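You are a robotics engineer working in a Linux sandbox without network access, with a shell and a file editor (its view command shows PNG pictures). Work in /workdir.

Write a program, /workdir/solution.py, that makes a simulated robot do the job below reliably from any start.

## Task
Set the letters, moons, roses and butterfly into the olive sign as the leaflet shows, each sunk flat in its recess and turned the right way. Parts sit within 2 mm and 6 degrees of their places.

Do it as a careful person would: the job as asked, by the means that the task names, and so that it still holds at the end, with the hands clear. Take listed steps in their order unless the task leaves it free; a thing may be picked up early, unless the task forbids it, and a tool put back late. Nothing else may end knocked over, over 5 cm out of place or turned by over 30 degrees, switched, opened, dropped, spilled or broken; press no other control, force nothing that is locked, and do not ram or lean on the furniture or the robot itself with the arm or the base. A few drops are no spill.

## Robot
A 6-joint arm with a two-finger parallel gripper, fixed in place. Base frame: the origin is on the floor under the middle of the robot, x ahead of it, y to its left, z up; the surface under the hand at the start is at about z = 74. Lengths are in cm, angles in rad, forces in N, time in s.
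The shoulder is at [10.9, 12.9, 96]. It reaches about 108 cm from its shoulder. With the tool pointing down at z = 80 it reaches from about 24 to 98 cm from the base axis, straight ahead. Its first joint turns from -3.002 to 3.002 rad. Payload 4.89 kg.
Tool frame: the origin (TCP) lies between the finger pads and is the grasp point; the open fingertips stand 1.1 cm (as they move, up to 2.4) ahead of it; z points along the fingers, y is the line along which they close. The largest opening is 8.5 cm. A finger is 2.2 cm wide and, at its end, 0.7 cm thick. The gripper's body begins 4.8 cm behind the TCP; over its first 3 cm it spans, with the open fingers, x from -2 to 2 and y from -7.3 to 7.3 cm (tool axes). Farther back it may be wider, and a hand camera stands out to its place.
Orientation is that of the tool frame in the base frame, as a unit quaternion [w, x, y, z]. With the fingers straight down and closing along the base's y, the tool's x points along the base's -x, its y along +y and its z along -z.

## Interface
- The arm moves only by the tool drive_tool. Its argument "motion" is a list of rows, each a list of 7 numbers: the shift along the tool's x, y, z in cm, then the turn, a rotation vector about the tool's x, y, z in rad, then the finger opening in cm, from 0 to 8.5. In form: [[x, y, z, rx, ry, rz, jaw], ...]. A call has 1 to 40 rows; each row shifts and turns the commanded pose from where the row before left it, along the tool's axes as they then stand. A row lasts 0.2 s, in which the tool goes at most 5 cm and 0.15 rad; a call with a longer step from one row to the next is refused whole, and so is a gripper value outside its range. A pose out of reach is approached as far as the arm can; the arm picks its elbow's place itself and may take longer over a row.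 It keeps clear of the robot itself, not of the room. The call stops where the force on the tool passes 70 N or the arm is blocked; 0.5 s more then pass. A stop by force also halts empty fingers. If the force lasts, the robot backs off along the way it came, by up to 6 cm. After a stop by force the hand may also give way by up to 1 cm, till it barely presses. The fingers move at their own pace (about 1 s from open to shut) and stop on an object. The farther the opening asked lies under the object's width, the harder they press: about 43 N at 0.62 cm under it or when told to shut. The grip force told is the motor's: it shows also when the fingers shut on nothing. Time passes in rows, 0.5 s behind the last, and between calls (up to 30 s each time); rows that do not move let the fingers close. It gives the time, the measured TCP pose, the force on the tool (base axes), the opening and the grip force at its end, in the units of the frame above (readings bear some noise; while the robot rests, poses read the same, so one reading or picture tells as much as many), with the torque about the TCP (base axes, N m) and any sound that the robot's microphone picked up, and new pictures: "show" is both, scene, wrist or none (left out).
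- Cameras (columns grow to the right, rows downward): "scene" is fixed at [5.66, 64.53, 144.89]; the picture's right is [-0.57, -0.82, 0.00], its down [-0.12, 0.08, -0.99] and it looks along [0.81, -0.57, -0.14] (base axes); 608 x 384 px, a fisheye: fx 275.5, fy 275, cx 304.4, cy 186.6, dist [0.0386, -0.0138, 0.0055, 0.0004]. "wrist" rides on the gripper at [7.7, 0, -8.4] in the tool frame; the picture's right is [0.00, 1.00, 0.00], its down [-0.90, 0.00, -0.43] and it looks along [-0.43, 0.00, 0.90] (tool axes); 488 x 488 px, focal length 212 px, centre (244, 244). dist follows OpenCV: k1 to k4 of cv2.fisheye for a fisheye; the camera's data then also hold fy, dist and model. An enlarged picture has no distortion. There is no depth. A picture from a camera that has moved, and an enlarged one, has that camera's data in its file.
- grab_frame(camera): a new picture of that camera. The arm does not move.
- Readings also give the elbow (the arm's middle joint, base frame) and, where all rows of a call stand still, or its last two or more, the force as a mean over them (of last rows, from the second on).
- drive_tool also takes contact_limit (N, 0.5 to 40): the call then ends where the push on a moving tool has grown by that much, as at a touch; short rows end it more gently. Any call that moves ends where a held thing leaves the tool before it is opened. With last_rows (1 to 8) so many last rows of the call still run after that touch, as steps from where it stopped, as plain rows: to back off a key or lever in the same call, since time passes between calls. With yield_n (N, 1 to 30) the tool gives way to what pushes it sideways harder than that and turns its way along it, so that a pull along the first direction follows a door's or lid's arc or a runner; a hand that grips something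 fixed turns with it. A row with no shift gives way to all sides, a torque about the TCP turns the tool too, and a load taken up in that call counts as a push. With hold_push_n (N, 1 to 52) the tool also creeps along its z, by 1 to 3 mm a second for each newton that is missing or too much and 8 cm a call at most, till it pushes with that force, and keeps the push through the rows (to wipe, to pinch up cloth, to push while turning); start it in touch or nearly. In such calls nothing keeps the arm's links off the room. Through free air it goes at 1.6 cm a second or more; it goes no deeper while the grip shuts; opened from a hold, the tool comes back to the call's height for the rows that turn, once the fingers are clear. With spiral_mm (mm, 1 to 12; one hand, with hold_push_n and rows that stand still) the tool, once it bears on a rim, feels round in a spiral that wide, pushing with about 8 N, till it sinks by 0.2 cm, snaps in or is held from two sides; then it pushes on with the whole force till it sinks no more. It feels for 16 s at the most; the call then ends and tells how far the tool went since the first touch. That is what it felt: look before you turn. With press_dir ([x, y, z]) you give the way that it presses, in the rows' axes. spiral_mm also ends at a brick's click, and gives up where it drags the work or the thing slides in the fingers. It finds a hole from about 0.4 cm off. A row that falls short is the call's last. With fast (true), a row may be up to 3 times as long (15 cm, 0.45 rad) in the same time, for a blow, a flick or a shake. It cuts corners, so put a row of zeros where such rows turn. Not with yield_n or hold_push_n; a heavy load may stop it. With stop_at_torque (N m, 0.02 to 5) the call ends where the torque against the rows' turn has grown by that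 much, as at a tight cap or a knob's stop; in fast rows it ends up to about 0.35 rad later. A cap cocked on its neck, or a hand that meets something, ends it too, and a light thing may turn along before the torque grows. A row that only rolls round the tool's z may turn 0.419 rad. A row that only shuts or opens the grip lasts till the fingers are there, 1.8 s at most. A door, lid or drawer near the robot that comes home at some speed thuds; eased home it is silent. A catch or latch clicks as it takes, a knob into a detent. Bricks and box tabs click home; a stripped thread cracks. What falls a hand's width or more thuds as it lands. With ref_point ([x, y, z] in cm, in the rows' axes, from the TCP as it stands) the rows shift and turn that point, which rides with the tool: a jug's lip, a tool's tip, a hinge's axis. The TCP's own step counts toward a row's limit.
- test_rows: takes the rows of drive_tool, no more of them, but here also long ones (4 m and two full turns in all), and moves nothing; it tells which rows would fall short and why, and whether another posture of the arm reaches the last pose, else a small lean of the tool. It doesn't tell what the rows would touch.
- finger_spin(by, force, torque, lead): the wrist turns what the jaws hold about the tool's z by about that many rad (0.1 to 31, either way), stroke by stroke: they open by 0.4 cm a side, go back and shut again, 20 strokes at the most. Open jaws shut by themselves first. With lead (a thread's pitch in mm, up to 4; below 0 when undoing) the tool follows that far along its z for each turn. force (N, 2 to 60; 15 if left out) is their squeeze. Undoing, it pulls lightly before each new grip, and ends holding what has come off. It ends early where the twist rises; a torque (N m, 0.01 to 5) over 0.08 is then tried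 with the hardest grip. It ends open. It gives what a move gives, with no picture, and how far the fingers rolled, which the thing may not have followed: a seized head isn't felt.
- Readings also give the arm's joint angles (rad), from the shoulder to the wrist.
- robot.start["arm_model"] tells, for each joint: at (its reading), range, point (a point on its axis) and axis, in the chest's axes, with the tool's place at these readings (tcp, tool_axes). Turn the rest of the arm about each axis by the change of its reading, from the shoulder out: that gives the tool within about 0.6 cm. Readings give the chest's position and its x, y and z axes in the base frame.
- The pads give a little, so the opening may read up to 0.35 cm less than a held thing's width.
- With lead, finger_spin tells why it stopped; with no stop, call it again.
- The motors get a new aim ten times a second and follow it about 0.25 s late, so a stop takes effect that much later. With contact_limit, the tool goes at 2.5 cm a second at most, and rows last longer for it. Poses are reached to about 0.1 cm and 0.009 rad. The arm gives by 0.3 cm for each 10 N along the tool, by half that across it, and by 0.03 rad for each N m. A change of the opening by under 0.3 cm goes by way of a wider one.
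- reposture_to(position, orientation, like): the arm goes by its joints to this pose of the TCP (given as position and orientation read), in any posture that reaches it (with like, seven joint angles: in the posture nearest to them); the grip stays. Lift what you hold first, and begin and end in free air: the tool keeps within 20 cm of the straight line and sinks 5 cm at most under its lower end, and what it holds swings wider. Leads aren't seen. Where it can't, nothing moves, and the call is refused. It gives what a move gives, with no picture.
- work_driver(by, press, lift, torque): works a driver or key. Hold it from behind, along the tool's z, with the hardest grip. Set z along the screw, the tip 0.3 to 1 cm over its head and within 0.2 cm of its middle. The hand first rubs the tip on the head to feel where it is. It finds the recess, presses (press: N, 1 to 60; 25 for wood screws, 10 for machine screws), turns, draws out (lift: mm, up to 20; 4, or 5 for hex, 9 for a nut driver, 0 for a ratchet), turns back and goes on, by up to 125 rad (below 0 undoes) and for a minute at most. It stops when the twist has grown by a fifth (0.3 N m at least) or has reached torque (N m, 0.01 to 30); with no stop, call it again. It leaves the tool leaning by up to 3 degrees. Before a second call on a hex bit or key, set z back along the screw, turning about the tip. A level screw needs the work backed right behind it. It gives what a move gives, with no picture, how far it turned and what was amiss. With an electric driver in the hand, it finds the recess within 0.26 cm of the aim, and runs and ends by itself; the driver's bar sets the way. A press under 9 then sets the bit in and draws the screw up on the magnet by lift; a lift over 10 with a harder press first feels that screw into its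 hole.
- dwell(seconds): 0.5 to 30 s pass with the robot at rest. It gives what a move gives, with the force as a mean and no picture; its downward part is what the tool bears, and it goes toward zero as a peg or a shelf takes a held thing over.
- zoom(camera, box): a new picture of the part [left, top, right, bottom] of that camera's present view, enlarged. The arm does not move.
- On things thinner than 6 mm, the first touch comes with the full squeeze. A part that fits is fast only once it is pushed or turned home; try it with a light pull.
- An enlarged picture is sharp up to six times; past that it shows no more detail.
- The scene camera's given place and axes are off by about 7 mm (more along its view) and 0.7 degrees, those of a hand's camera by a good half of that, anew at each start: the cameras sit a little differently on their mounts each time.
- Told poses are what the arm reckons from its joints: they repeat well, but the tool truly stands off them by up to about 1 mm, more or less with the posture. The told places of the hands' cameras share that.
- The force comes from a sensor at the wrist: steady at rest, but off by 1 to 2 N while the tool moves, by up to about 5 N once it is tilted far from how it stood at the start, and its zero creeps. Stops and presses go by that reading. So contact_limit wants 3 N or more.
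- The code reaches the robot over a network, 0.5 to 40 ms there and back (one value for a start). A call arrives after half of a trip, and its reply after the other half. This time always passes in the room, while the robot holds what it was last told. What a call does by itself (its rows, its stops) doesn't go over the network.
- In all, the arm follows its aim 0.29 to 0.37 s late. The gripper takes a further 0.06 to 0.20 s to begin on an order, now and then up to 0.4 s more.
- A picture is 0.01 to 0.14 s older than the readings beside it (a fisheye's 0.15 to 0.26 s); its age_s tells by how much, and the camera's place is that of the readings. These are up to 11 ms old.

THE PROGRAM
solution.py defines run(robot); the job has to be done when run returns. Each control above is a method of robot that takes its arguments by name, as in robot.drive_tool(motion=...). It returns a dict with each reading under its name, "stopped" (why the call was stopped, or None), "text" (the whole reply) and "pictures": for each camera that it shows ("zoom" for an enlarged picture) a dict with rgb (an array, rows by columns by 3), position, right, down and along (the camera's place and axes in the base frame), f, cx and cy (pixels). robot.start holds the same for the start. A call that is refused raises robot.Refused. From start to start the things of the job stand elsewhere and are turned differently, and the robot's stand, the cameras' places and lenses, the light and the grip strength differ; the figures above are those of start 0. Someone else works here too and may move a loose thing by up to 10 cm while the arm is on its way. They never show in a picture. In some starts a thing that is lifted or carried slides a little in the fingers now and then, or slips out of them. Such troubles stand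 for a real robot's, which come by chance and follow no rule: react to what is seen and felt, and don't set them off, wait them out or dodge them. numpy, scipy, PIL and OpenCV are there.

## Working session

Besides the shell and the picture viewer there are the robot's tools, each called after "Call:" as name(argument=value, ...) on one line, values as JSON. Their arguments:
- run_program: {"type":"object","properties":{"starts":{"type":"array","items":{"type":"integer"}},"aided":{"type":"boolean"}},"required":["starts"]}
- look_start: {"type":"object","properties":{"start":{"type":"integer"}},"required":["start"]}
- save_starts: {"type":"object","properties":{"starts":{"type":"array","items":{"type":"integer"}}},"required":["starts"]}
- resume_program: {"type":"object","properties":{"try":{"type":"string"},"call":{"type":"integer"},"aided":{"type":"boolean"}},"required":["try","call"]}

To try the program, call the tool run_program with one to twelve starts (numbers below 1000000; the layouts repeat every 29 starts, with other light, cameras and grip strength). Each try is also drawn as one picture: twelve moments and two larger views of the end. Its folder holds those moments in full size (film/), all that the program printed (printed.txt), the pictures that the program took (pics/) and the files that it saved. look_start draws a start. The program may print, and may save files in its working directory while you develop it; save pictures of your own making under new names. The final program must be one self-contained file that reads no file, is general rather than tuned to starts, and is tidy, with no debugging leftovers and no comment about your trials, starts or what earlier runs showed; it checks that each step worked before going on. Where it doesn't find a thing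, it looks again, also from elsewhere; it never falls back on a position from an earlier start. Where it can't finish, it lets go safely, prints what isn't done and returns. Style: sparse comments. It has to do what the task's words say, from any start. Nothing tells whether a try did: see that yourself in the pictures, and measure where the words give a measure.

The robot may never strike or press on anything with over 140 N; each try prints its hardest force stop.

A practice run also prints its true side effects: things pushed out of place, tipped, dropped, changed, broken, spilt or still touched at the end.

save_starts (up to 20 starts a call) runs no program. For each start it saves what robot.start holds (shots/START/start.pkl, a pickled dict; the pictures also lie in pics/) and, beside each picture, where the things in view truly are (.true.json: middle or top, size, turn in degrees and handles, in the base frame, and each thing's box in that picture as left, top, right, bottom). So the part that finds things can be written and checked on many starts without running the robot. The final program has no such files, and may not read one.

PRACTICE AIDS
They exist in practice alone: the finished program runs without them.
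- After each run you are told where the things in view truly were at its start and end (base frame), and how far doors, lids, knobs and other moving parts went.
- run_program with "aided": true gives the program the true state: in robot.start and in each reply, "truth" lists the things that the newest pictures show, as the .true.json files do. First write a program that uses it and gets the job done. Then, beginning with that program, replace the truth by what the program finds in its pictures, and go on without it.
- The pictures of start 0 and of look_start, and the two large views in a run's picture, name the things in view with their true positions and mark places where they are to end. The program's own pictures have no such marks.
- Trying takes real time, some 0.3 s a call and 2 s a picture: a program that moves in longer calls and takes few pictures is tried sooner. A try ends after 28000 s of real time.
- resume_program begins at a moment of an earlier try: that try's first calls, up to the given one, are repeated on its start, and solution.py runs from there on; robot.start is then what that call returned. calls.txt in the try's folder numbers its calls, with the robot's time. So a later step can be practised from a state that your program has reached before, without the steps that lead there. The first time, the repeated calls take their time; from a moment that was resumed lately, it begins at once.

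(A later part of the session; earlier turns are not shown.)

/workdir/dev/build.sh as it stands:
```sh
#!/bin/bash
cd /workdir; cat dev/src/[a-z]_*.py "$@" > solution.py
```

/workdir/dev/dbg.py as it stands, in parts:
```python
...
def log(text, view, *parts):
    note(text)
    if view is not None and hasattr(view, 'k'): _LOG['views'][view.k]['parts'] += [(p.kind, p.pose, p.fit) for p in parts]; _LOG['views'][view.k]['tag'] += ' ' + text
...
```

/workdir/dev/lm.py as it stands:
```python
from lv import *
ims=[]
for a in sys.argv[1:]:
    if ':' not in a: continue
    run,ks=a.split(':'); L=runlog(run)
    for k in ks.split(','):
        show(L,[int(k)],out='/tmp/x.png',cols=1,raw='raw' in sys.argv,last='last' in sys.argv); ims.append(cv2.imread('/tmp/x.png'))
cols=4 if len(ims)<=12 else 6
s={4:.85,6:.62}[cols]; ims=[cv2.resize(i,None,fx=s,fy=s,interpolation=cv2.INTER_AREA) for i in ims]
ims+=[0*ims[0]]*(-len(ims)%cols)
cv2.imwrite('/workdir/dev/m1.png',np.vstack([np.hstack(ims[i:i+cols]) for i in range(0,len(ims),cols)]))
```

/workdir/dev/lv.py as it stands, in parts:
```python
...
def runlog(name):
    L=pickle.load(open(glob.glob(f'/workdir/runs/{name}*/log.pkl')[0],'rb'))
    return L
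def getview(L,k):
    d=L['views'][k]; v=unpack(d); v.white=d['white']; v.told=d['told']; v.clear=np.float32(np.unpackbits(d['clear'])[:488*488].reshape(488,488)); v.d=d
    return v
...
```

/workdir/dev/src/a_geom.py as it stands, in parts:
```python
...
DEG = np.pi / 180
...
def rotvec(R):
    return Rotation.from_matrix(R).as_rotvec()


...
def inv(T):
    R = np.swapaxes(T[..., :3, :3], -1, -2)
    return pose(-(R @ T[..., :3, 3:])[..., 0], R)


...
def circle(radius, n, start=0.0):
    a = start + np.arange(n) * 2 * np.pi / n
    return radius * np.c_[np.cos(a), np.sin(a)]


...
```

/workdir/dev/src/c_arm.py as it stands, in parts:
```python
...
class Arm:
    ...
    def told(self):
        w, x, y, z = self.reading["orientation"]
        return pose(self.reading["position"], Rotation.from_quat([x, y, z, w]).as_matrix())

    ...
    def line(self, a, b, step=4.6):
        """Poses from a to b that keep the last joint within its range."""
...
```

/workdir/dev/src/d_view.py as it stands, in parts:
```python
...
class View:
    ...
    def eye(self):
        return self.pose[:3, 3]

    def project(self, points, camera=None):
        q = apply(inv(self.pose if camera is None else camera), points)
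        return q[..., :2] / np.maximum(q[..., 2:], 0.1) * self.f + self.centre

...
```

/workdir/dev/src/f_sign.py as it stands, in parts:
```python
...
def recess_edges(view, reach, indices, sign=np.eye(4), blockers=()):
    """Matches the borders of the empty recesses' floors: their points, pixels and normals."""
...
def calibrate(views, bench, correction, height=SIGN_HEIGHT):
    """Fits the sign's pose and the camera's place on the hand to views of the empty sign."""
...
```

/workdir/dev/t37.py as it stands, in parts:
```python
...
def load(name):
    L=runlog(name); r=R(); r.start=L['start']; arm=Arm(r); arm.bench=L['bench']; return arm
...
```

Call:
run_program(starts=[119,128,129,130,131,132,133,134,135,136,137,138], aided=true)

```text
start 119: the program ran to its end; ended at 762 s after 362 calls; force stops 0; side effects: none; picture: runs/018_start119/film.png
truly, at the start (base frame, cm): letter f tile middle [85.7, -46.5, 75.7], turned -89.0 degrees; letter a tile middle [61.9, -40.4, 75.7], turned 21.0 degrees; letter e tile middle [77.6, 14.7, 75.7], turned 160.0 degrees; letter r tile middle [62.2, 7.8, 75.7], turned 89.0 degrees; letter i tile middle [92.4, 23.6, 74.6], turned 138.0 degrees; letter e tile middle [66.7, -39.6, 75.7], turned -180.0 degrees; letter t tile middle [63.5, -48.7, 75.7], turned -82.0 degrees; letter o tile middle [51.6, -40.9, 74.6], turned 151.0 degrees; letter n tile middle [92.6, 15.6, 75.3], turned -100.0 degrees; letter i tile middle [87.1, 6.3, 75.7], turned -127.0 degrees; letter c tile middle [44.9, 3.7, 74.6], turned 47.0 degrees; letter s tile middle [82.2, 0.2, 75.7], turned 12.0 degrees; crescent moon middle [79.6, 6.1, 75.7], turned 48.0 degrees; half moon middle [53.0, -12.3, 74.6], turned -81.0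 degrees; full moon middle [76.6, -45.4, 75.7], turned 116.0 degrees; half moon middle [67.1, 2.0, 75.7], turned -171.0 degrees
truly, at the end (base frame, cm): letter f tile middle [77.8, -6.9, 76.7], turned -90.0 degrees; letter a tile middle [77.8, -10.8, 76.7], turned -90.0 degrees; letter e tile middle [77.7, -26.4, 76.7], turned -90.0 degrees; letter r tile middle [77.7, -18.6, 76.7], turned -90.0 degrees; letter i tile middle [67.8, -18.5, 76.7], turned -90.0 degrees; letter e tile middle [77.7, -14.7, 76.7], turned -90.0 degrees; letter t tile middle [67.8, -6.8, 76.7], turned -90.0 degrees; letter o tile middle [67.7, -10.7, 76.7], turned 90.0 degrees; letter n tile middle [67.7, -14.6, 76.7], turned 90.0 degrees; letter i tile middle [77.7, -22.5, 76.7], turned 90.0 degrees; letter c tile middle [67.8, -22.4, 76.7], turned -90.0 degrees; letter s tile middle [67.7, -26.3, 76.7], turned -90.0 degrees; crescent moon middle [72.8, -7.0, 76.7], turned -90.0 degrees; half moon middle [72.7, -21.4, 76.7], turned 89.0 degrees; full moon middle [72.7, -16.6, 76.7], turned 14.0 degrees; half moon middle [72.8, -11.8, 76.7], turned -89.0 degrees
[140s v20] TROUBLE 1: the fingers shut to 1.9 cm (None)
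left {}
sim 762s real 1096s cpu 28s views 101

start 128: the program ran to its end; ended at 22 s after 16 calls; force stops 0; side effects: none; picture: runs/018_start128/film.png
truly, at the start (base frame, cm): letter f tile middle [91.0, -2.6, 74.6], turned -142.0 degrees; letter a tile middle [63.6, -6.7, 75.7], turned 16.0 degrees; letter e tile middle [77.4, 52.9, 75.7], turned -155.0 degrees; letter r tile middle [49.6, 55.8, 74.6], turned -124.0 degrees; letter i tile middle [85.2, 34.1, 75.7], turned -81.0 degrees; letter e tile middle [85.4, 10.4, 75.7], turned -92.0 degrees; letter t tile middle [56.0, 3.5, 75.7], turned -102.0 degrees; letter o tile middle [79.2, -4.1, 75.7], turned 143.0 degrees; letter n tile middle [91.0, 53.7, 74.6], turned -94.0 degrees; letter i tile middle [83.3, 48.5, 75.7], turned -72.0 degrees; letter c tile middle [43.6, 44.5, 74.6], turned -96.0 degrees; letter s tile middle [66.3, 53.2, 75.7], turned 30.0 degrees; crescent moon middle [73.7, 47.6, 75.7], turned -94.0 degrees; half moon middle [47.5, 31.4, 74.6], turned -107.0 degrees; full moon middle [73.7, -0.6, 75.7], turned -83.0 degrees; half moon middle [56.7, 42.4, 75.7], turned -103.0 degrees
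truly, at the end (base frame, cm): letter f tile middle [91.0, -2.6, 74.6], turned -142.0 degrees; letter a tile middle [63.6, -6.7, 75.7], turned 16.0 degrees; letter e tile middle [77.4, 52.9, 75.7], turned -155.0 degrees; letter r tile middle [49.6, 55.8, 74.6], turned -124.0 degrees; letter i tile middle [85.2, 34.1, 75.7], turned -81.0 degrees; letter e tile middle [85.4, 10.4, 75.7], turned -92.0 degrees; letter t tile middle [56.0, 3.5, 75.7], turned -102.0 degrees; letter o tile middle [79.2, -4.1, 75.7], turned 143.0 degrees; letter n tile middle [91.0, 53.7, 74.6], turned -94.0 degrees; letter i tile middle [83.3, 48.5, 75.7], turned -72.0 degrees; letter c tile middle [43.6, 44.5, 74.6], turned -96.0 degrees; letter s tile middle [66.3, 53.2, 75.7], turned 30.0 degrees; crescent moon middle [73.7, 47.6, 75.7], turned -94.0 degrees; half moon middle [47.5, 31.4, 74.6], turned -107.0 degrees; full moon middle [73.7, -0.6, 75.7], turned -83.0 degrees; half moon middle [56.7, 42.4, 75.7], turned -103.0 degrees
Traceback (most recent call last):
  File "solution.py", line 1767, in run
    _JOB.run()
    ~~~~~~~~^^
  File "solution.py", line 1717, in run
    raise Trouble("the sign was not found")
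<run_path>.Trouble: the sign was not found

sim 22s real 27s cpu 1s views 8

start 129: the program ran to its end; ended at 827 s after 372 calls; force stops 0; side effects: none; picture: runs/018_start129/film.png
truly, at the start (base frame, cm): letter f tile middle [54.1, 33.4, 75.7], turned 78.0 degrees; letter a tile middle [27.5, 34.8, 74.6], turned -163.0 degrees; letter e tile middle [33.9, 70.8, 75.7], turned -159.0 degrees; letter r tile middle [20.1, 73.8, 75.7], turned 119.0 degrees; letter i tile middle [33.6, 92.4, 74.6], turned 161.0 degrees; letter e tile middle [55.2, 40.7, 75.7], turned 100.0 degrees; letter t tile middle [65.3, 52.5, 75.7], turned 176.0 degrees; letter o tile middle [60.2, 45.3, 75.7], turned 102.0 degrees; letter i tile middle [25.2, 48.8, 74.6], turned 137.0 degrees; letter c tile middle [42.2, 90.5, 74.6], turned -89.0 degrees; letter s tile middle [23.1, 80.9, 75.7], turned 152.0 degrees; crescent moon middle [26.0, 77.4, 75.7], turned 47.0 degrees; half moon middle [19.9, 54.1, 74.6], turned -33.0 degrees; full moon middle [63.1, 41.1, 75.7], turned -38.0 degrees; half moon middle [24.6, 63.8, 75.7], turned -135.0 degrees; crescent moon middle [38.4, 39.2, 75.7], turned 61.0 degrees
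truly, at the end (base frame, cm): letter f tile middle [38.5, 64.2, 76.7], turned -44.0 degrees; letter a tile middle [41.3, 61.5, 76.7], turned -44.0 degrees; letter e tile middle [52.5, 50.6, 76.7], turned -44.0 degrees; letter r tile middle [46.9, 56.1, 76.7], turned -44.0 degrees; letter i tile middle [49.6, 53.3, 76.7], turned -44.0 degrees; letter e tile middle [44.1, 58.8, 76.7], turned -44.0 degrees; letter t tile middle [31.5, 57.0, 76.7], turned -44.0 degrees; letter o tile middle [34.3, 54.3, 76.7], turned -44.0 degrees; letter n tile middle [37.0, 51.6, 76.7], turned -44.0 degrees; letter i tile middle [39.9, 48.8, 76.7], turned -44.0 degrees; letter c tile middle [42.7, 46.1, 76.7], turned -44.0 degrees; letter s tile middle [45.5, 43.4, 76.7], turned -44.0 degrees; crescent moon middle [35.1, 60.5, 76.7], turned -44.0 degrees; half moon middle [45.4, 50.5, 76.7], turned 136.0 degrees; full moon middle [41.9, 53.9, 76.7], turned 74.0 degrees; half moon middle [38.5, 57.1, 76.7], turned -43.0 degrees
left {}
sim 827s real 1201s cpu 29s views 104

start 130: the program ran to its end; ended at 883 s after 387 calls; force stops 0; side effects: none; picture: runs/018_start130/film.png
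truly, at the start (base frame, cm): letter f tile middle [37.6, 22.8, 74.6], turned 78.0 degrees; letter a tile middle [51.9, 34.5, 75.7], turned -85.0 degrees; letter e tile middle [32.9, 91.1, 75.2], turned -120.0 degrees; letter r tile middle [20.2, 84.2, 75.7], turned -36.0 degrees; letter i tile middle [23.6, 55.2, 75.7], turned -153.0 degrees; letter e tile middle [42.4, 32.3, 75.3], turned -62.0 degrees; letter t tile middle [65.1, 43.3, 75.7], turned 106.0 degrees; letter o tile middle [55.2, 48.4, 75.7], turned 32.0 degrees; letter n tile middle [10.6, 53.5, 74.6], turned -138.0 degrees; letter i tile middle [23.7, 87.3, 75.7], turned 40.0 degrees; letter c tile middle [16.7, 65.9, 75.7], turned 103.0 degrees; letter s tile middle [27.1, 95.5, 74.6], turned 30.0 degrees; crescent moon middle [29.4, 81.2, 75.7], turned 104.0 degrees; half moon middle [12.1, 58.6, 74.6], turned 42.0 degrees; full moon middle [61.9, 38.6, 75.7], turned 68.0 degrees; half moon middle [25.0, 70.4, 75.7], turned 11.0 degrees
truly, at the end (base frame, cm): letter f tile middle [34.9, 67.7, 76.7], turned -45.0 degrees; letter a tile middle [37.7, 65.0, 76.7], turned -45.0 degrees; letter e tile middle [40.5, 62.2, 76.7], turned -45.0 degrees; letter r tile middle [43.2, 59.5, 76.7], turned -45.0 degrees; letter i tile middle [36.2, 52.4, 76.7], turned -45.0 degrees; letter e tile middle [48.7, 53.9, 76.7], turned -45.0 degrees; letter t tile middle [27.9, 60.7, 76.7], turned -45.0 degrees; letter o tile middle [30.7, 57.9, 76.7], turned -45.0 degrees; letter n tile middle [33.4, 55.1, 76.7], turned -45.0 degrees; letter i tile middle [46.0, 56.7, 76.7], turned 135.0 degrees; letter c tile middle [38.9, 49.6, 76.7], turned -45.0 degrees; letter s tile middle [41.7, 46.8, 76.7], turned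 -45.0 degrees; crescent moon middle [31.5, 64.1, 76.7], turned -46.0 degrees; half moon middle [41.7, 53.9, 76.7], turned 137.0 degrees; full moon middle [38.3, 57.3, 76.7], turned 18.0 degrees; half moon middle [35.0, 60.7, 76.7], turned -43.0 degrees
[602s v70] TROUBLE 13: the part slipped out (stopped in row 40: the held thing left t)
left {}
sim 883s real 1417s cpu 35s views 109

start 131: the program ran to its end; ended at 833 s after 388 calls; force stops 0; side effects: none; picture: runs/018_start131/film.png
truly, at the start (base frame, cm): letter f tile middle [50.8, 49.9, 75.7], turned 70.0 degrees; letter a tile middle [48.9, 36.8, 75.7], turned 60.0 degrees; letter e tile middle [25.2, 79.2, 75.7], turned -46.0 degrees; letter r tile middle [15.7, 59.0, 75.3], turned 70.0 degrees; letter i tile middle [24.0, 96.0, 75.7], turned -134.0 degrees; letter e tile middle [74.2, 64.2, 74.6], turned -28.0 degrees; letter t tile middle [42.4, 41.7, 75.7], turned -60.0 degrees; letter o tile middle [20.8, 34.7, 74.6], turned -162.0 degrees; letter n tile middle [40.7, 80.8, 75.7], turned -70.0 degrees; letter i tile middle [7.6, 75.5, 75.7], turned 119.0 degrees; letter c tile middle [20.6, 83.6, 75.7], turned -172.0 degrees; letter s tile middle [27.3, 91.4, 75.7], turned 26.0 degrees; crescent moon middle [19.0, 91.5, 75.7], turned 156.0 degrees; half moon middle [14.8, 66.0, 75.7], turned -153.0 degrees; full moon middle [57.1, 51.3, 75.7], turned -70.0 degrees; half moon middle [16.3, 71.8, 75.7], turned 154.0 degrees
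truly, at the end (base frame, cm): letter f tile middle [31.5, 71.5, 76.7], turned -45.0 degrees; letter a tile middle [34.2, 68.7, 76.7], turned -45.0 degrees; letter e tile middle [37.0, 66.0, 76.7], turned -45.0 degrees; letter r tile middle [39.8, 63.2, 76.7], turned -45.0 degrees; letter i tile middle [32.8, 56.2, 76.7], turned -45.0 degrees; letter e tile middle [45.3, 57.7, 76.7], turned -45.0 degrees; letter t tile middle [24.4, 64.4, 76.7], turned -45.0 degrees; letter o tile middle [27.2, 61.5, 76.7], turned -45.0 degrees; letter n tile middle [30.0, 58.8, 76.7], turned -45.0 degrees; letter i tile middle [42.5, 60.5, 76.7], turned -45.0 degrees; letter c tile middle [35.5, 53.4, 76.7], turned -44.0 degrees; letter s tile middle [38.3, 50.6, 76.7], turned -44.0 degrees; crescent moon middle [28.0, 67.8, 76.7], turned -44.0 degrees; half moon middle [31.5, 64.4, 76.7], turned -44.0 degrees; full moon middle [34.9, 61.0, 76.7], turned -67.0 degrees; half moon middle [38.3, 57.7, 76.7], turned 135.0 degrees
[396s v49] TROUBLE 8: no clear way (None)
[766s v92] TROUBLE 18: the part slipped out (stopped in row 11: the held thing left t)
left {}
sim 833s real 1155s cpu 33s views 112

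start 132: the program ran to its end; ended at 697 s after 331 calls; force stops 0; side effects: none; picture: runs/018_start132/film.png
truly, at the start (base frame, cm): letter f tile middle [58.8, 44.1, 75.7], turned 46.0 degrees; letter a tile middle [64.2, 50.1, 75.7], turned 57.0 degrees; letter e tile middle [16.1, 68.6, 75.7], turned -90.0 degrees; letter r tile middle [29.0, 46.5, 75.3], turned 27.0 degrees; letter i tile middle [12.2, 60.3, 74.6], turned -10.0 degrees; letter e tile middle [59.8, 60.4, 75.7], turned 136.0 degrees; letter t tile middle [78.4, 45.6, 75.2], turned 40.0 degrees; letter o tile middle [58.3, 34.1, 75.7], turned 30.0 degrees; letter n tile middle [11.2, 53.3, 74.6], turned -13.0 degrees; letter i tile middle [40.0, 92.3, 74.6], turned 150.0 degrees; letter c tile middle [20.2, 64.8, 75.7], turned -138.0 degrees; letter s tile middle [32.5, 83.7, 75.7], turned 89.0 degrees; crescent moon middle [39.7, 80.6, 75.7], turned -138.0 degrees; half moon middle [23.3, 61.1, 75.7], turned -53.0 degrees; full moon middle [63.8, 39.6, 75.7], turned 50.0 degrees; half moon middle [28.3, 66.0, 75.7], turned -46.0 degrees
truly, at the end (base frame, cm): letter f tile middle [38.4, 64.2, 76.7], turned -44.0 degrees; letter a tile middle [41.2, 61.5, 76.7], turned -44.0 degrees; letter e tile middle [44.0, 58.7, 76.7], turned -44.0 degrees; letter r tile middle [46.7, 56.0, 76.7], turned -44.0 degrees; letter i tile middle [49.5, 53.2, 76.7], turned -44.0 degrees; letter e tile middle [52.3, 50.5, 76.7], turned -44.0 degrees; letter t tile middle [31.4, 57.0, 76.7], turned -44.0 degrees; letter o tile middle [34.2, 54.3, 76.7], turned 136.0 degrees; letter n tile middle [37.0, 51.6, 76.7], turned 136.0 degrees; letter i tile middle [39.8,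 48.8, 76.7], turned 136.0 degrees; letter c tile middle [42.6, 46.1, 76.7], turned -44.0 degrees; letter s tile middle [45.3, 43.3, 76.7], turned -44.0 degrees; crescent moon middle [48.7, 47.0, 76.7], turned 137.0 degrees; half moon middle [38.4, 57.1, 76.7], turned -43.0 degrees; full moon middle [41.8, 53.8, 76.7], turned -33.0 degrees; half moon middle [45.3, 50.4, 76.7], turned 137.0 degrees
[95s v16] TROUBLE 2: the part lies otherwise than thought (None)
[126s v21] TROUBLE 3: the part is gone (None)
left {}
sim 697s real 1004s cpu 23s views 94

start 133: the program ran to its end; ended at 705 s after 341 calls; force stops 0; side effects: none; picture: runs/018_start133/film.png
truly, at the start (base frame, cm): letter f tile middle [61.0, 21.8, 75.7], turned -166.0 degrees; letter a tile middle [48.8, 10.3, 74.6], turned 88.0 degrees; letter e tile middle [45.5, 89.4, 74.6], turned 55.0 degrees; letter r tile middle [39.0, 77.4, 75.7], turned 43.0 degrees; letter i tile middle [25.0, 71.2, 75.7], turned -19.0 degrees; letter e tile middle [77.7, 46.6, 75.2], turned 127.0 degrees; letter t tile middle [63.4, 41.9, 75.7], turned 106.0 degrees; letter o tile middle [57.2, 38.1, 75.7], turned 62.0 degrees; letter n tile middle [43.1, 84.8, 74.6], turned 26.0 degrees; letter i tile middle [33.7, 67.2, 75.7], turned 132.0 degrees; letter c tile middle [28.2, 42.9, 74.6], turned 81.0 degrees; letter s tile middle [24.5, 64.5, 75.7], turned -99.0 degrees; crescent moon middle [35.1, 73.1, 75.7], turned -111.0 degrees; half moon middle [25.4, 53.8, 75.7], turned 180.0 degrees; full moon middle [66.7, 37.5, 75.7], turned -38.0 degrees; half moon middle [30.6, 60.0, 75.7], turned -123.0 degrees
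truly, at the end (base frame, cm): letter f tile middle [41.8, 60.5, 76.7], turned -43.0 degrees; letter a tile middle [44.6, 57.9, 76.7], turned -43.0 degrees; letter e tile middle [47.5, 55.2, 76.7], turned -43.0 degrees; letter r tile middle [50.3, 52.5, 76.7], turned -43.0 degrees; letter i tile middle [43.5, 45.3, 76.7], turned 137.0 degrees; letter e tile middle [56.0, 47.2, 76.7], turned -43.0 degrees; letter t tile middle [35.0, 53.3, 76.7], turned -43.0 degrees; letter o tile middle [37.8, 50.6, 76.7], turned -43.0 degrees; letter n tile middle [40.6, 47.9, 76.7], turned -43.0 degrees; letter i tile middle [53.1, 49.9, 76.7], turned -43.0 degrees; letter c tile middle [46.3, 42.6, 76.7], turned -43.0 degrees; letter s tile middle [49.2, 39.9, 76.7], turned -43.0 degrees; crescent moon middle [38.5, 56.8, 76.7], turned -44.0 degrees; half moon middle [48.9, 46.9, 76.7], turned 137.0 degrees; full moon middle [45.4, 50.2, 76.7], turned -73.0 degrees; half moon middle [41.9, 53.5, 76.7], turned -44.0 degrees
left {}
sim 705s real 964s cpu 25s views 96

start 134: the program ran to its end; ended at 751 s after 365 calls; force stops 0; side effects: none; picture: runs/018_start134/film.png
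truly, at the start (base frame, cm): letter f tile middle [64.1, 47.5, 74.6], turned -114.0 degrees; letter a tile middle [53.9, 48.5, 75.3], turned 78.0 degrees; letter e tile middle [4.1, 69.3, 75.7], turned -140.0 degrees; letter r tile middle [4.8, 62.5, 75.7], turned -61.0 degrees; letter i tile middle [6.1, 84.8, 74.6], turned -108.0 degrees; letter e tile middle [67.0, 82.7, 75.3], turned -132.0 degrees; letter t tile middle [64.9, 53.4, 75.7], turned -14.0 degrees; letter o tile middle [53.7, 75.4, 75.7], turned -8.0 degrees; letter n tile middle [12.0, 60.6, 75.7], turned 129.0 degrees; letter i tile middle [3.0, 77.8, 75.5], turned 145.0 degrees; letter c tile middle [5.8, 48.9, 75.5], turned -69.0 degrees; letter s tile middle [18.2, 48.4, 75.3], turned -155.0 degrees; crescent moon middle [13.1, 75.7, 75.7], turned -101.0 degrees; half moon middle [15.5, 53.9, 75.7], turned 142.0 degrees; full moon middle [58.8, 67.9, 75.7], turned -116.0 degrees; half moon middle [18.3, 61.7, 75.7], turned -1.0 degrees
truly, at the end (base frame, cm): letter f tile middle [26.8, 67.6, 76.7], turned 0.0 degrees; letter a tile middle [30.7, 67.6, 76.7], turned 0.0 degrees; letter e tile middle [34.5, 67.6, 76.7], turned 0.0 degrees; letter r tile middle [38.4, 67.6, 76.7], turned 0.0 degrees; letter i tile middle [38.5, 57.6, 76.7], turned -180.0 degrees; letter e tile middle [46.3, 67.6, 76.7], turned 0.0 degrees; letter t tile middle [26.7, 57.6, 76.7], turned 0.0 degrees; letter o tile middle [30.6, 57.5, 76.7], turned 0.0 degrees; letter n tile middle [34.6, 57.5, 76.7], turned -180.0 degrees; letter i tile middle [42.4, 67.6, 76.7], turned -180.0 degrees; letter c tile middle [42.3, 57.6, 76.7], turned 0.0 degrees; letter s tile middle [46.2, 57.6, 76.7], turned 0.0 degrees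; crescent moon middle [46.1, 62.6, 76.7], turned 180.0 degrees; half moon middle [41.3, 62.6, 76.7], turned 180.0 degrees; full moon middle [36.5, 62.6, 76.7], turned -19.0 degrees; half moon middle [31.7, 62.6, 76.7], turned 1.0 degrees
[110s v17] TROUBLE 1: the part slipped out (stopped in row 19: the held thing left t)
[152s v24] TROUBLE 2: the part lies otherwise than thought (None)
left {}
sim 750s real 1032s cpu 36s views 108

start 135: the program ran to its end; ended at 690 s after 335 calls; force stops 0; side effects: none; picture: runs/018_start135/film.png
truly, at the start (base frame, cm): letter f tile middle [75.8, 45.4, 75.7], turned -44.0 degrees; letter a tile middle [47.5, 35.8, 75.5], turned 166.0 degrees; letter e tile middle [38.9, 89.0, 75.7], turned 47.0 degrees; letter r tile middle [14.7, 66.3, 74.6], turned 36.0 degrees; letter i tile middle [28.6, 73.6, 75.7], turned -64.0 degrees; letter e tile middle [61.0, 66.8, 75.7], turned -50.0 degrees; letter t tile middle [47.8, 19.5, 74.6], turned 51.0 degrees; letter o tile middle [26.5, 45.1, 74.6], turned -152.0 degrees; letter n tile middle [24.2, 81.7, 75.7], turned 167.0 degrees; letter i tile middle [27.4, 63.8, 75.7], turned 170.0 degrees; letter c tile middle [41.9, 40.9, 75.4], turned -73.0 degrees; letter s tile middle [41.3, 76.9, 75.7], turned -161.0 degrees; crescent moon middle [30.7, 81.6, 75.7], turned 137.0 degrees; half moon middle [22.6, 59.4, 74.6], turned -127.0 degrees; full moon middle [63.6, 45.6, 75.7], turned 103.0 degrees; half moon middle [31.8, 69.6, 75.7], turned -46.0 degrees
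truly, at the end (base frame, cm): letter f tile middle [42.0, 67.7, 76.7], turned -45.0 degrees; letter a tile middle [44.8, 64.9, 76.7], turned -45.0 degrees; letter e tile middle [55.8, 53.9, 76.7], turned -45.0 degrees; letter r tile middle [50.3, 59.5, 76.7], turned -45.0 degrees; letter i tile middle [43.3, 52.3, 76.7], turned 135.0 degrees; letter e tile middle [47.5, 62.2, 76.7], turned -45.0 degrees; letter t tile middle [35.0, 60.7, 76.7], turned -45.0 degrees; letter o tile middle [37.7, 57.9, 76.7], turned 135.0 degrees; letter n tile middle [40.5, 55.1, 76.7], turned -45.0 degrees; letter i tile middle [53.1, 56.7, 76.7], turned 135.0 degrees; letter c tile middle [46.0, 49.6, 76.7], turned -45.0 degrees; letter s tile middle [48.8, 46.8, 76.7], turned -45.0 degrees; crescent moon middle [52.2, 50.5, 76.7], turned 135.0 degrees; half moon middle [48.8, 53.9, 76.7], turned 135.0 degrees; full moon middle [45.4, 57.3, 76.7], turned 31.0 degrees; half moon middle [42.0, 60.7, 76.7], turned -44.0 degrees
[183s v27] TROUBLE 3: the part is gone (None)
left {}
sim 690s real 938s cpu 28s views 98

start 136: the program ran to its end; ended at 78 s after 32 calls; force stops 0; side effects: none; picture: runs/018_start136/film.png
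truly, at the start (base frame, cm): letter f tile middle [51.0, -63.0, 74.6], turned 22.0 degrees; letter a tile middle [59.9, -63.8, 75.7], turned -157.0 degrees; letter e tile middle [61.3, -18.6, 75.7], turned -20.0 degrees; letter r tile middle [71.4, -8.0, 75.7], turned -93.0 degrees; letter i tile middle [62.2, -4.2, 75.7], turned 160.0 degrees; letter e tile middle [61.3, -38.8, 75.7], turned 174.0 degrees; letter t tile middle [76.2, -54.9, 75.7], turned -19.0 degrees; letter o tile middle [84.0, -63.9, 75.7], turned 18.0 degrees; letter n tile middle [94.2, -0.9, 74.6], turned -68.0 degrees; letter c tile middle [43.1, -21.4, 74.6], turned 135.0 degrees; letter s tile middle [80.8, -5.0, 75.7], turned 41.0 degrees; crescent moon middle [81.0, -15.9, 75.7], turned -138.0 degrees; half moon middle [55.0, -28.3, 74.6], turned -18.0 degrees; full moon middle [85.3, -58.9, 75.7], turned 88.0 degrees; half moon middle [71.7, -18.3, 75.7], turned -91.0 degrees; crescent moon middle [66.4, -53.5, 75.7], turned -95.0 degrees
truly, at the end (base frame, cm): letter f tile middle [51.0, -63.0, 74.6], turned 22.0 degrees; letter a tile middle [59.9, -63.8, 75.7], turned -157.0 degrees; letter e tile middle [61.3, -18.6, 75.7], turned -20.0 degrees; letter r tile middle [71.4, -8.0, 75.7], turned -93.0 degrees; letter i tile middle [62.2, -4.2, 75.7], turned 160.0 degrees; letter e tile middle [61.3, -38.8, 75.7], turned 174.0 degrees; letter t tile middle [76.2, -54.9, 75.7], turned -19.0 degrees; letter o tile middle [84.0, -63.9, 75.7], turned 18.0 degrees; letter n tile middle [94.2, -0.9, 74.6], turned -68.0 degrees; letter i tile middle [91.9, -7.6, 75.6], turned 53.0 degrees; letter c tile middle [43.1, -21.4, 74.6], turned 135.0 degrees; letter s tile middle [80.8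, -5.0, 75.7], turned 41.0 degrees; crescent moon middle [81.0, -15.9, 75.7], turned -138.0 degrees; half moon middle [55.0, -28.3, 74.6], turned -18.0 degrees; full moon middle [85.3, -58.9, 75.7], turned 88.0 degrees; half moon middle [71.7, -18.3, 75.7], turned -91.0 degrees
Traceback (most recent call last):
  File "solution.py", line 1767, in run
    _JOB.run()
    ~~~~~~~~^^
  File "solution.py", line 1717, in run
    raise Trouble("the sign was not found")
<run_path>.Trouble: the sign was not found

sim 78s real 73s cpu 3s views 0

start 137: the program ran to its end; ended at 12509 s after 7131 calls; force stops 0; side effects: none; picture: runs/018_start137/film.png
truly, at the start (base frame, cm): letter f tile middle [82.9, -45.2, 75.7], turned 101.0 degrees; letter a tile middle [61.7, -44.3, 75.7], turned -73.0 degrees; letter e tile middle [54.8, 0.4, 75.7], turned 103.0 degrees; letter r tile middle [85.9, 0.7, 75.7], turned 8.0 degrees; letter i tile middle [43.2, -16.5, 74.6], turned 20.0 degrees; letter e tile middle [76.1, -40.7, 75.7], turned 22.0 degrees; letter t tile middle [85.5, -28.2, 75.7], turned 26.0 degrees; letter o tile middle [67.0, -48.1, 75.7], turned -162.0 degrees; letter n tile middle [91.2, 19.6, 74.6], turned -57.0 degrees; letter i tile middle [91.5, 7.2, 74.6], turned -173.0 degrees; letter c tile middle [85.1, -7.9, 75.7], turned 170.0 degrees; letter s tile middle [81.6, 10.9, 75.7], turned -157.0 degrees; crescent moon middle [72.5, -0.2, 75.7], turned -125.0 degrees; half moon middle [56.3, -11.6, 75.7], turned -170.0 degrees; full moon middle [73.7, -48.7, 75.7], turned -83.0 degrees; half moon middle [64.8, -3.4, 75.7], turned 126.0 degrees
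truly, at the end (base frame, cm): letter f tile middle [72.5, -11.6, 76.7], turned -89.0 degrees; letter a tile middle [72.5, -15.5, 76.7], turned -88.0 degrees; letter e tile middle [72.8, -31.1, 76.7], turned -89.0 degrees; letter r tile middle [72.7, -23.3, 76.7], turned -89.0 degrees; letter i tile middle [72.8, -27.2, 76.7], turned -89.0 degrees; letter e tile middle [72.6, -19.5, 76.7], turned -89.0 degrees; letter t tile middle [62.5, -11.8, 76.7], turned -89.0 degrees; letter o tile middle [70.1, -40.4, 75.7], turned 91.0 degrees; letter n tile middle [62.7, -19.6, 76.7], turned -89.0 degrees; letter i tile middle [62.7, -23.5, 76.7], turned 91.0 degrees; letter c tile middle [79.7, 0.5, 75.7], turned -88.0 degrees; letter s tile middle [62.9, -31.4, 76.7], turned -89.0 degrees; crescent moon middle [67.4, -30.2, 77.1], turned 92.0 degrees; half moon middle [46.7, -12.1, 74.6], turned -86.0 degrees; full moon middle [79.9, -38.5, 75.7], turned -12.0 degrees; half moon middle [67.2, -25.1, 77.1], turned 91.0 degrees
han thought (None)
[11635s v2558] TROUBLE 12: the part lies otherwise than thought (None)
[11645s v2561] TROUBLE 12: the part lies otherwise than thought (None)
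[11656s v2564] TROUBLE 12: the part lies otherwise than thought (None)
[11670s v2567] TROUBLE 13: the part lies otherwise than thought (None)
[11683s v2570] TROUBLE 13: the part lies otherwise than thought (None)
[11692s v2573] TROUBLE 13: the part lies otherwise than thought (None)
[11703s v2576] TROUBLE 13: the part lies otherwise than thought (None)
[11717s v2579] TROUBLE 13: the part lies otherwise than thought (None)
[11732s v2582] TROUBLE 13: the part lies otherwise than thought (None)
[11747s v2585] TROUBLE 13: the part lies otherwise than thought (None)
[11758s v2588] TROUBLE 13: the part lies otherwise than thought (None)
[11772s v2591] TROUBLE 13: the part lies otherwise than thought (None)
[11785s v2594] TROUBLE 13: the part lies otherwise than thought (None)
[11809s v2598] TROUBLE 15: the part sits badly in the fingers (None)
[11890s v2625] TROUBLE 15: the part lies otherwise than thought (None)
[11900s v2628] TROUBLE 15: the part lies otherwise than thought (None)
[11921s v2632] TROUBLE 15: the part sits badly in the fingers (None)
[11970s v2645] TROUBLE 15: the part lies otherwise than thought (None)
[11992s v2649] TROUBLE 15: the part sits badly in the fingers (None)
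[12044s v2664] TROUBLE 15: the part lies otherwise than thought (None)
[12068s v2668] TROUBLE 15: the part sits badly in the fingers (None)
[12130s v2687] TROUBLE 15: the part lies otherwise than thought (None)
[12143s v2690] TROUBLE 15: the part lies otherwise than thought (None)
[12154s v2693] TROUBLE 18: the part lies otherwise than thought (None)
[12167s v2696] TROUBLE 18: the part lies otherwise than thought (None)
[12188s v2700] TROUBLE 18: the part sits badly in the fingers (None)
[12237s v2712] TROUBLE 18: the part sits badly in the fingers (None)
[12277s v2720] TROUBLE 18: the part sits badly in the fingers (None)
[12327s v2731] TROUBLE 18: the part sits badly in the fingers (None)
[12362s v2737] TROUBLE 18: the part sits badly in the fingers (None)
[12397s v2743] TROUBLE 18: the part sits badly in the fingers (None)
[12434s v2750] TROUBLE 18: the part sits badly in the fingers (None)
[12474s v2758] TROUBLE 18: the part sits badly in the fingers (None)
left {'butterfly': 1, 'rose': 2, 'F': 1, 'A': 1, 'E': 2, 'crescent': 2, 'half': 2, 'full': 1, 'O': 1, 'N': 1, 'C': 1}
sim 12509s real 18019s cpu 1597s views 2775

start 138: the program ran to its end; ended at 762 s after 333 calls; force stops 0; side effects: none; picture: runs/018_start138/film.png
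truly, at the start (base frame, cm): letter f tile middle [64.6, 49.8, 75.7], turned 11.0 degrees; letter a tile middle [61.4, 32.9, 74.6], turned 81.0 degrees; letter e tile middle [13.7, 43.3, 75.3], turned 169.0 degrees; letter r tile middle [20.6, 43.5, 75.3], turned -6.0 degrees; letter i tile middle [14.3, 88.0, 74.6], turned 33.0 degrees; letter e tile middle [73.1, 42.7, 74.6], turned 94.0 degrees; letter t tile middle [55.7, 76.0, 75.7], turned -116.0 degrees; letter o tile middle [55.0, 45.8, 75.7], turned 100.0 degrees; letter n tile middle [17.1, 68.3, 75.7], turned -4.0 degrees; letter i tile middle [4.4, 83.2, 74.6], turned 109.0 degrees; letter c tile middle [23.3, 71.0, 75.7], turned 73.0 degrees; letter s tile middle [21.0, 48.9, 75.7], turned -91.0 degrees; crescent moon middle [12.4, 62.0, 75.7], turned -56.0 degrees; half moon middle [38.7, 31.7, 74.6], turned -53.0 degrees; full moon middle [65.6, 63.7, 75.7], turned 7.0 degrees; half moon middle [23.3, 56.7, 75.7], turned -1.0 degrees
truly, at the end (base frame, cm): letter f tile middle [31.8, 62.4, 76.7], turned 1.0 degrees; letter a tile middle [35.6, 62.5, 76.7], turned 1.0 degrees; letter e tile middle [39.5, 62.6, 76.7], turned 1.0 degrees; letter r tile middle [43.4, 62.7, 76.7], turned 1.0 degrees; letter i tile middle [43.7, 52.7, 76.7], turned -179.0 degrees; letter e tile middle [51.3, 62.9, 76.7], turned 1.0 degrees; letter t tile middle [32.0, 52.4, 76.7], turned 1.0 degrees; letter o tile middle [35.9, 52.5, 76.7], turned 1.0 degrees; letter n tile middle [39.9, 52.6, 76.7], turned -179.0 degrees; letter i tile middle [47.3, 62.8, 76.7], turned 1.0 degrees; letter c tile middle [47.6, 52.8, 76.7], turned 2.0 degrees; letter s tile middle [51.5, 52.9, 76.7], turned 1.0 degrees; crescent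 moon middle [32.1, 57.4, 76.7], turned 3.0 degrees; half moon middle [36.9, 57.5, 76.7], turned 2.0 degrees; full moon middle [41.7, 57.6, 76.7], turned -11.0 degrees; half moon middle [46.4, 57.8, 76.7], turned -178.0 degrees
left {}
sim 762s real 1157s cpu 27s views 99
```

```bash
cd /workdir
head -30 runs/018_start137/notes.txt | cut -c1-170; cd dev; python lm.py 018_start137:0,1,2,3 018_start128:0,1,2,3,4,5 raw
```

```text
[64s v13] survey missing {'R': 1} extra {'tile': 2}
[69s v14] pick 0 butterfly at [19.2  0.8 -0.8] tilt 0 yaw -116.7 direct True lean 0
[80s v15] ins 0 butterfly fit 0.39 moved [-0.28 -0.02  0.32] [-0.  -3.   0.5]
[80s v15] TROUBLE 0: the part sits badly in the fingers (None)
[101s v18] pick 0 butterfly at [ 20.8 -21.7  -1.9] tilt 0 yaw 0.4 direct True lean 0
[110s v19] ins 0 butterfly fit 0.40 moved [-0.07 -0.06  0.28] [-0.  -2.9 -0.5]
[110s v19] TROUBLE 0: the part sits badly in the fingers (None)
[131s v22] pick 0 butterfly at [ 21.  -21.7  -1.9] tilt 0 yaw 0.5 direct True lean 0
[140s v23] ins 0 butterfly fit 0.35 moved [ 0.12 -0.06  0.  ] [ 0.  -0.4  0.1]
[140s v23] TROUBLE 0: the part sits badly in the fingers (None)
[161s v26] pick 0 butterfly at [ 20.8 -21.6  -1.9] tilt 0 yaw 0.3 direct True lean 0
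[171s v27] ins 0 butterfly fit 0.34 moved [ 0.07 -0.03  0.01] [ 0.  -0.2 -0. ]
[171s v27] TROUBLE 0: the part sits badly in the fingers (None)
[192s v30] pick 0 butterfly at [ 21.  -21.6  -1.9] tilt 0 yaw 0.3 direct True lean 0
[201s v31] ins 0 butterfly fit 0.37 moved [ 0.06 -0.08  0.02] [ 0.   0.1 -0.4]
[201s v31] TROUBLE 0: the part sits badly in the fingers (None)
[222s v34] pick 0 butterfly at [ 21.  -21.8  -1.9] tilt 0 yaw 0.2 direct True lean 0
[232s v35] ins 0 butterfly fit 0.41 moved [-0.13 -0.02  0.31] [-0.  -3.3 -0.2]
[232s v35] TROUBLE 0: the part sits badly in the fingers (None)
[252s v38] pick 0 butterfly at [ 20.9 -21.7  -1.9] tilt 0 yaw 0.3 direct True lean 0
[262s v39] ins 0 butterfly fit 0.32 moved [ 0.08 -0.01  0.03] [ 0. -0. -0.]
[262s v39] TROUBLE 0: the part sits badly in the fingers (None)
[283s v42] pick 0 butterfly at [ 21.  -21.5  -1.9] tilt 0 yaw 0.3 direct True lean 0
[293s v43] ins 0 butterfly fit 0.35 moved [ 0.08 -0.04  0.01] [-0.  -0.6  0.2]
[293s v43] TROUBLE 0: the part sits badly in the fingers (None)
[313s v46] pick 0 butterfly at [ 20.8 -21.7  -1.9] tilt 0 yaw 0.3 direct True lean 0
[323s v47] ins 0 butterfly fit 0.34 moved [ 0.06 -0.02  0.04] [ 0.  -0.1  0. ]
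[323s v47] TROUBLE 0: the part sits badly in the fingers (None)
[344s v50] pick 0 butterfly at [ 21.1 -21.7  -1.9] tilt 0 yaw 0.2 direct True lean 0
[353s v51] ins 0 butterfly fit 0.31 moved [ 0.07 -0.02  0.03] [-0.  -0.1  0.1]
```

View /workdir/dev/m1.png

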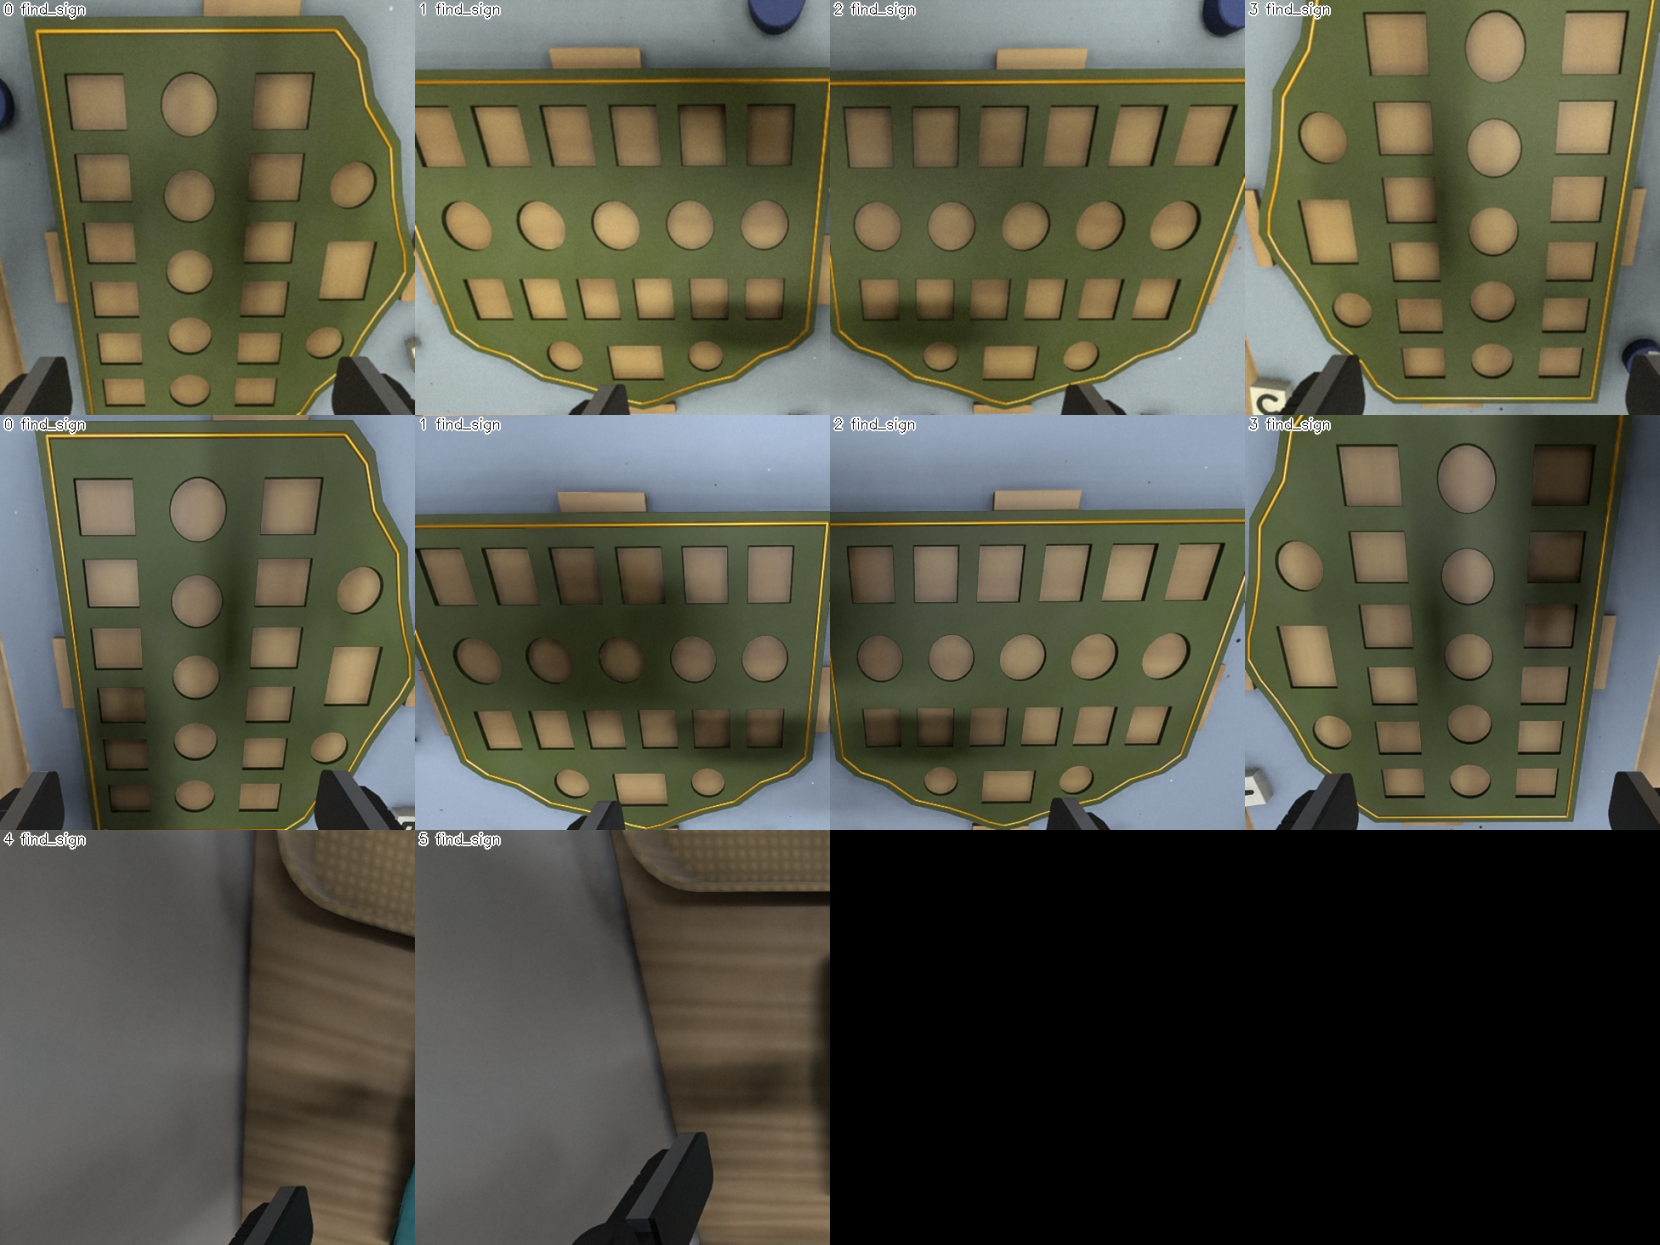

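```bash
cd /workdir/dev; ./build.sh; python - <<'E'
import pickle,glob
L=pickle.load(open('/workdir/runs/018_start137/log.pkl','rb')); L['views']=L['views'][:130]; pickle.dump(L,open('/workdir/runs/018_start137/log.pkl','wb'))
E
cd /workdir/runs/018_start137/pics; ls | wc -l; ls | awk -F_ '$1+0>300' | xargs rm; df -h /workdir | tail -1; cd /workdir/dev; cat > t46.py <<'E'
from lv import *
for run in sorted(glob.glob('/workdir/runs/01[68]_*')):
    L=runlog(run.split('/')[-1])
    if len(L['views'])<4: continue
    vs=[getview(L,k) for k in range(4)]; b0=vs[0].told@inv(vs[0].pose)
    b,c,m=calibrate(vs,b0,np.eye(4)); d=inv(b0)@b
    print(run[-12:],'f',round(vs[0].f),'m %.2f'%m,'bench',d[:3,3].round(2),round(rotvec(d[:3,:3])[2]/DEG,1),'z %.2f'%L['bench'][2,3],'corr',c[:3,3].round(2),(rotvec(c[:3,:3])/DEG).round(1),'| run',L['corr'][:3,3].round(2),(rotvec(L['corr'][:3,:3])/DEG).round(1))
E
python t46.py
```

```text
5554
/dev/vda        252G  4.4G   77G   6% /
016_start116 f 436 m 0.95 bench [-0.85  0.54 -0.  ] 0.1 z 76.48 corr [ 0.03  0.2  -0.15] [0.1 0.2 0. ] | run [ 0.03  0.19 -0.13] [0.1 0.2 0. ]
016_start117 f 435 m 0.96 bench [0.73 0.54 0.  ] -0.0 z 76.50 corr [0.09 0.02 0.06] [-0.2 -0.3  0.2] | run [0.09 0.02 0.06] [-0.2 -0.3  0.2]
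016_start118 f 440 m 0.96 bench [-0.61  0.43  0.  ] -0.1 z 76.44 corr [-0.11  0.12 -0.34] [-0.7 -0.2  0.1] | run [-0.11  0.09 -0.29] [-0.7 -0.2  0.1]
016_start119 f 435 m 0.97 bench [-0.01  0.66  0.  ] -0.2 z 76.50 corr [-0.    0.29  0.94] [-0.4 -0.3 -0. ] | run [-0.    0.29  0.94] [-0.4 -0.3 -0. ]
016_start120 f 436 m 0.98 bench [ 0.12  0.77 -0.  ] -0.0 z 76.50 corr [ 0.01  0.01 -0.25] [-0.5  0.5  0.3] | run [ 0.01  0.01 -0.25] [-0.5  0.5  0.3]
016_start121 f 436 m 0.93 bench [-0.16 -0.13  0.  ] -0.0 z 76.44 corr [-0.1  -0.24  0.64] [-0.2  0.2  0.3] | run [-0.1  -0.27  0.7 ] [-0.2  0.2  0.3]
016_start122 f 440 m 0.94 bench [-0.04  0.36 -0.  ] -0.1 z 76.48 corr [ 0.08  0.04 -0.13] [ 0.  -0.5  0.2] | run [ 0.08  0.03 -0.11] [ 0.  -0.5  0.2]
016_start123 f 436 m 0.96 bench [0.01 0.04 0.  ] -0.1 z 76.39 corr [-0.06  0.01  0.2 ] [ 0.1 -0.2  0. ] | run [-0.06 -0.04  0.3 ] [ 0.1 -0.2  0. ]
016_start124 f 442 m 0.98 bench [-0.13  1.29  0.  ] -0.0 z 76.45 corr [-0.4   0.07  0.48] [-0.2 -0.2 -0. ] | run [-0.4   0.05  0.52] [-0.2 -0.2 -0. ]
016_start125 f 436 m 0.94 bench [ 0.42 -0.09 -0.  ] -0.0 z 76.52 corr [-0.26 -0.16  0.43] [-0.2 -0.1  0.2] | run [-0.26 -0.15  0.41] [-0.2 -0.1  0.2]
016_start126 f 438 m 0.96 bench [ 0.55 -0.06  0.  ] 0.0 z 76.50 corr [-0.15  0.3   0.76] [ 0.6 -0.   0.4] | run [-0.15  0.3   0.76] [ 0.6 -0.   0.4]
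016_start127 f 440 m 0.97 bench [0.25 0.75 0.  ] 0.0 z 76.42 corr [-0.05  0.15 -0.28] [ 0.3  0.2 -0.3] | run [-0.05  0.11 -0.2 ] [ 0.3  0.2 -0.3]
018_start119 f 435 m 0.97 bench [-0.02  0.65  0.  ] -0.2 z 76.47 corr [-0.    0.29  0.93] [-0.4 -0.3 -0. ] | run [-0.    0.28  0.96] [-0.4 -0.3 -0. ]
018_start128 f 438 m 0.25 bench [ 0.8   0.51 -0.  ] 0.0 z 76.50 corr [-0.21  0.16 -0.36] [-0.5  0.1  0.3] | run [-0.27  0.54 -0.3 ] [-0.8 -0.3 -0.1]
018_start129 f 435 m 0.95 bench [-0.62  0.29 -0.  ] 0.1 z 76.50 corr [-0.03  0.14 -0.56] [ 0.   0.  -0.5] | run [-0.03  0.14 -0.56] [ 0.   0.  -0.5]
018_start130 f 436 m 0.94 bench [-0.41  0.07 -0.  ] 0.1 z 76.38 corr [-0.53 -0.42 -0.19] [ 0.1  0.6 -0.3] | run [-0.53 -0.47 -0.09] [ 0.1  0.6 -0.3]
018_start131 f 436 m 0.98 bench [-0.8   1.08  0.  ] -0.0 z 76.44 corr [ 0.04  0.16 -0.72] [-0.2  0.3  0. ] | run [ 0.04  0.13 -0.67] [-0.2  0.3  0. ]
018_start132 f 438 m 0.95 bench [-0.22 -0.82  0.  ] -0.1 z 76.47 corr [ 0.19 -0.4   0.73] [ 0.  -0.4  0.2] | run [ 0.19 -0.41  0.76] [ 0.  -0.4  0.2]
018_start133 f 438 m 0.96 bench [ 0.8   0.97 -0.  ] -0.0 z 76.48 corr [-0.09  0.01 -0.36] [ 0.2 -0.  -0. ] | run [-0.09 -0.   -0.34] [ 0.2  0.  -0. ]
018_start134 f 440 m 0.98 bench [-0.5  -0.35  0.  ] 0.0 z 76.53 corr [ 0.03 -0.02  0.41] [ 0.6  0.1 -0.3] | run [ 0.03 -0.01  0.38] [ 0.6  0.1 -0.3]
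018_start135 f 440 m 0.97 bench [-0.05  1.08  0.  ] 0.1 z 76.47 corr [0.36 0.12 0.31] [-0.2  0.3  0.2] | run [0.36 0.11 0.34] [-0.2  0.3  0.2]
018_start137 f 436 m 0.59 bench [ 0.45  0.04 -0.  ] 0.2 z 76.47 corr [ 0.23 -0.26 -0.26] [-0.1 -0.1 -0.1] | run [ 0.23 -0.28 -0.23] [-0.1 -0.1 -0.1]
018_start138 f 442 m 0.97 bench [-0.37  0.08  0.  ] 0.1 z 76.48 corr [-0.07 -0.33  0.83] [-0.   0.1 -0.3] | run [-0.07 -0.34  0.85] [-0.   0.1 -0.3]
```

```bash
cd /workdir/dev; cat > t47.py <<'E'
from lv import *
ims=[]
for run in sys.argv[1:]:
    L=runlog(run); vs=[getview(L,k) for k in range(4)]; b0=vs[0].told@inv(vs[0].pose)
    b,c,m=calibrate(vs,b0,np.eye(4))
    for v in vs:
        v.pose=inv(b)@v.told@c; im=v.rgb[...,::-1].copy(); p,q,n=recess_edges(v,.3,range(20)); a=v.project(p); r=np.sum((q-a)*n,-1)
        for x,y in zip(a,a+8*r[:,None]*n): cv2.line(im,tuple(np.int32(x+.5)),tuple(np.int32(y+.5)),(0,0,255),1); cv2.circle(im,tuple(np.int32(x+.5)),1,(255,255,0),-1)
        ims.append(im)
cv2.imwrite('m1.png',np.vstack([np.hstack(ims[i:i+4]) for i in range(0,len(ims),4)]))
E
python t47.py 018_start128 018_start137
```

```text
(no output)
```

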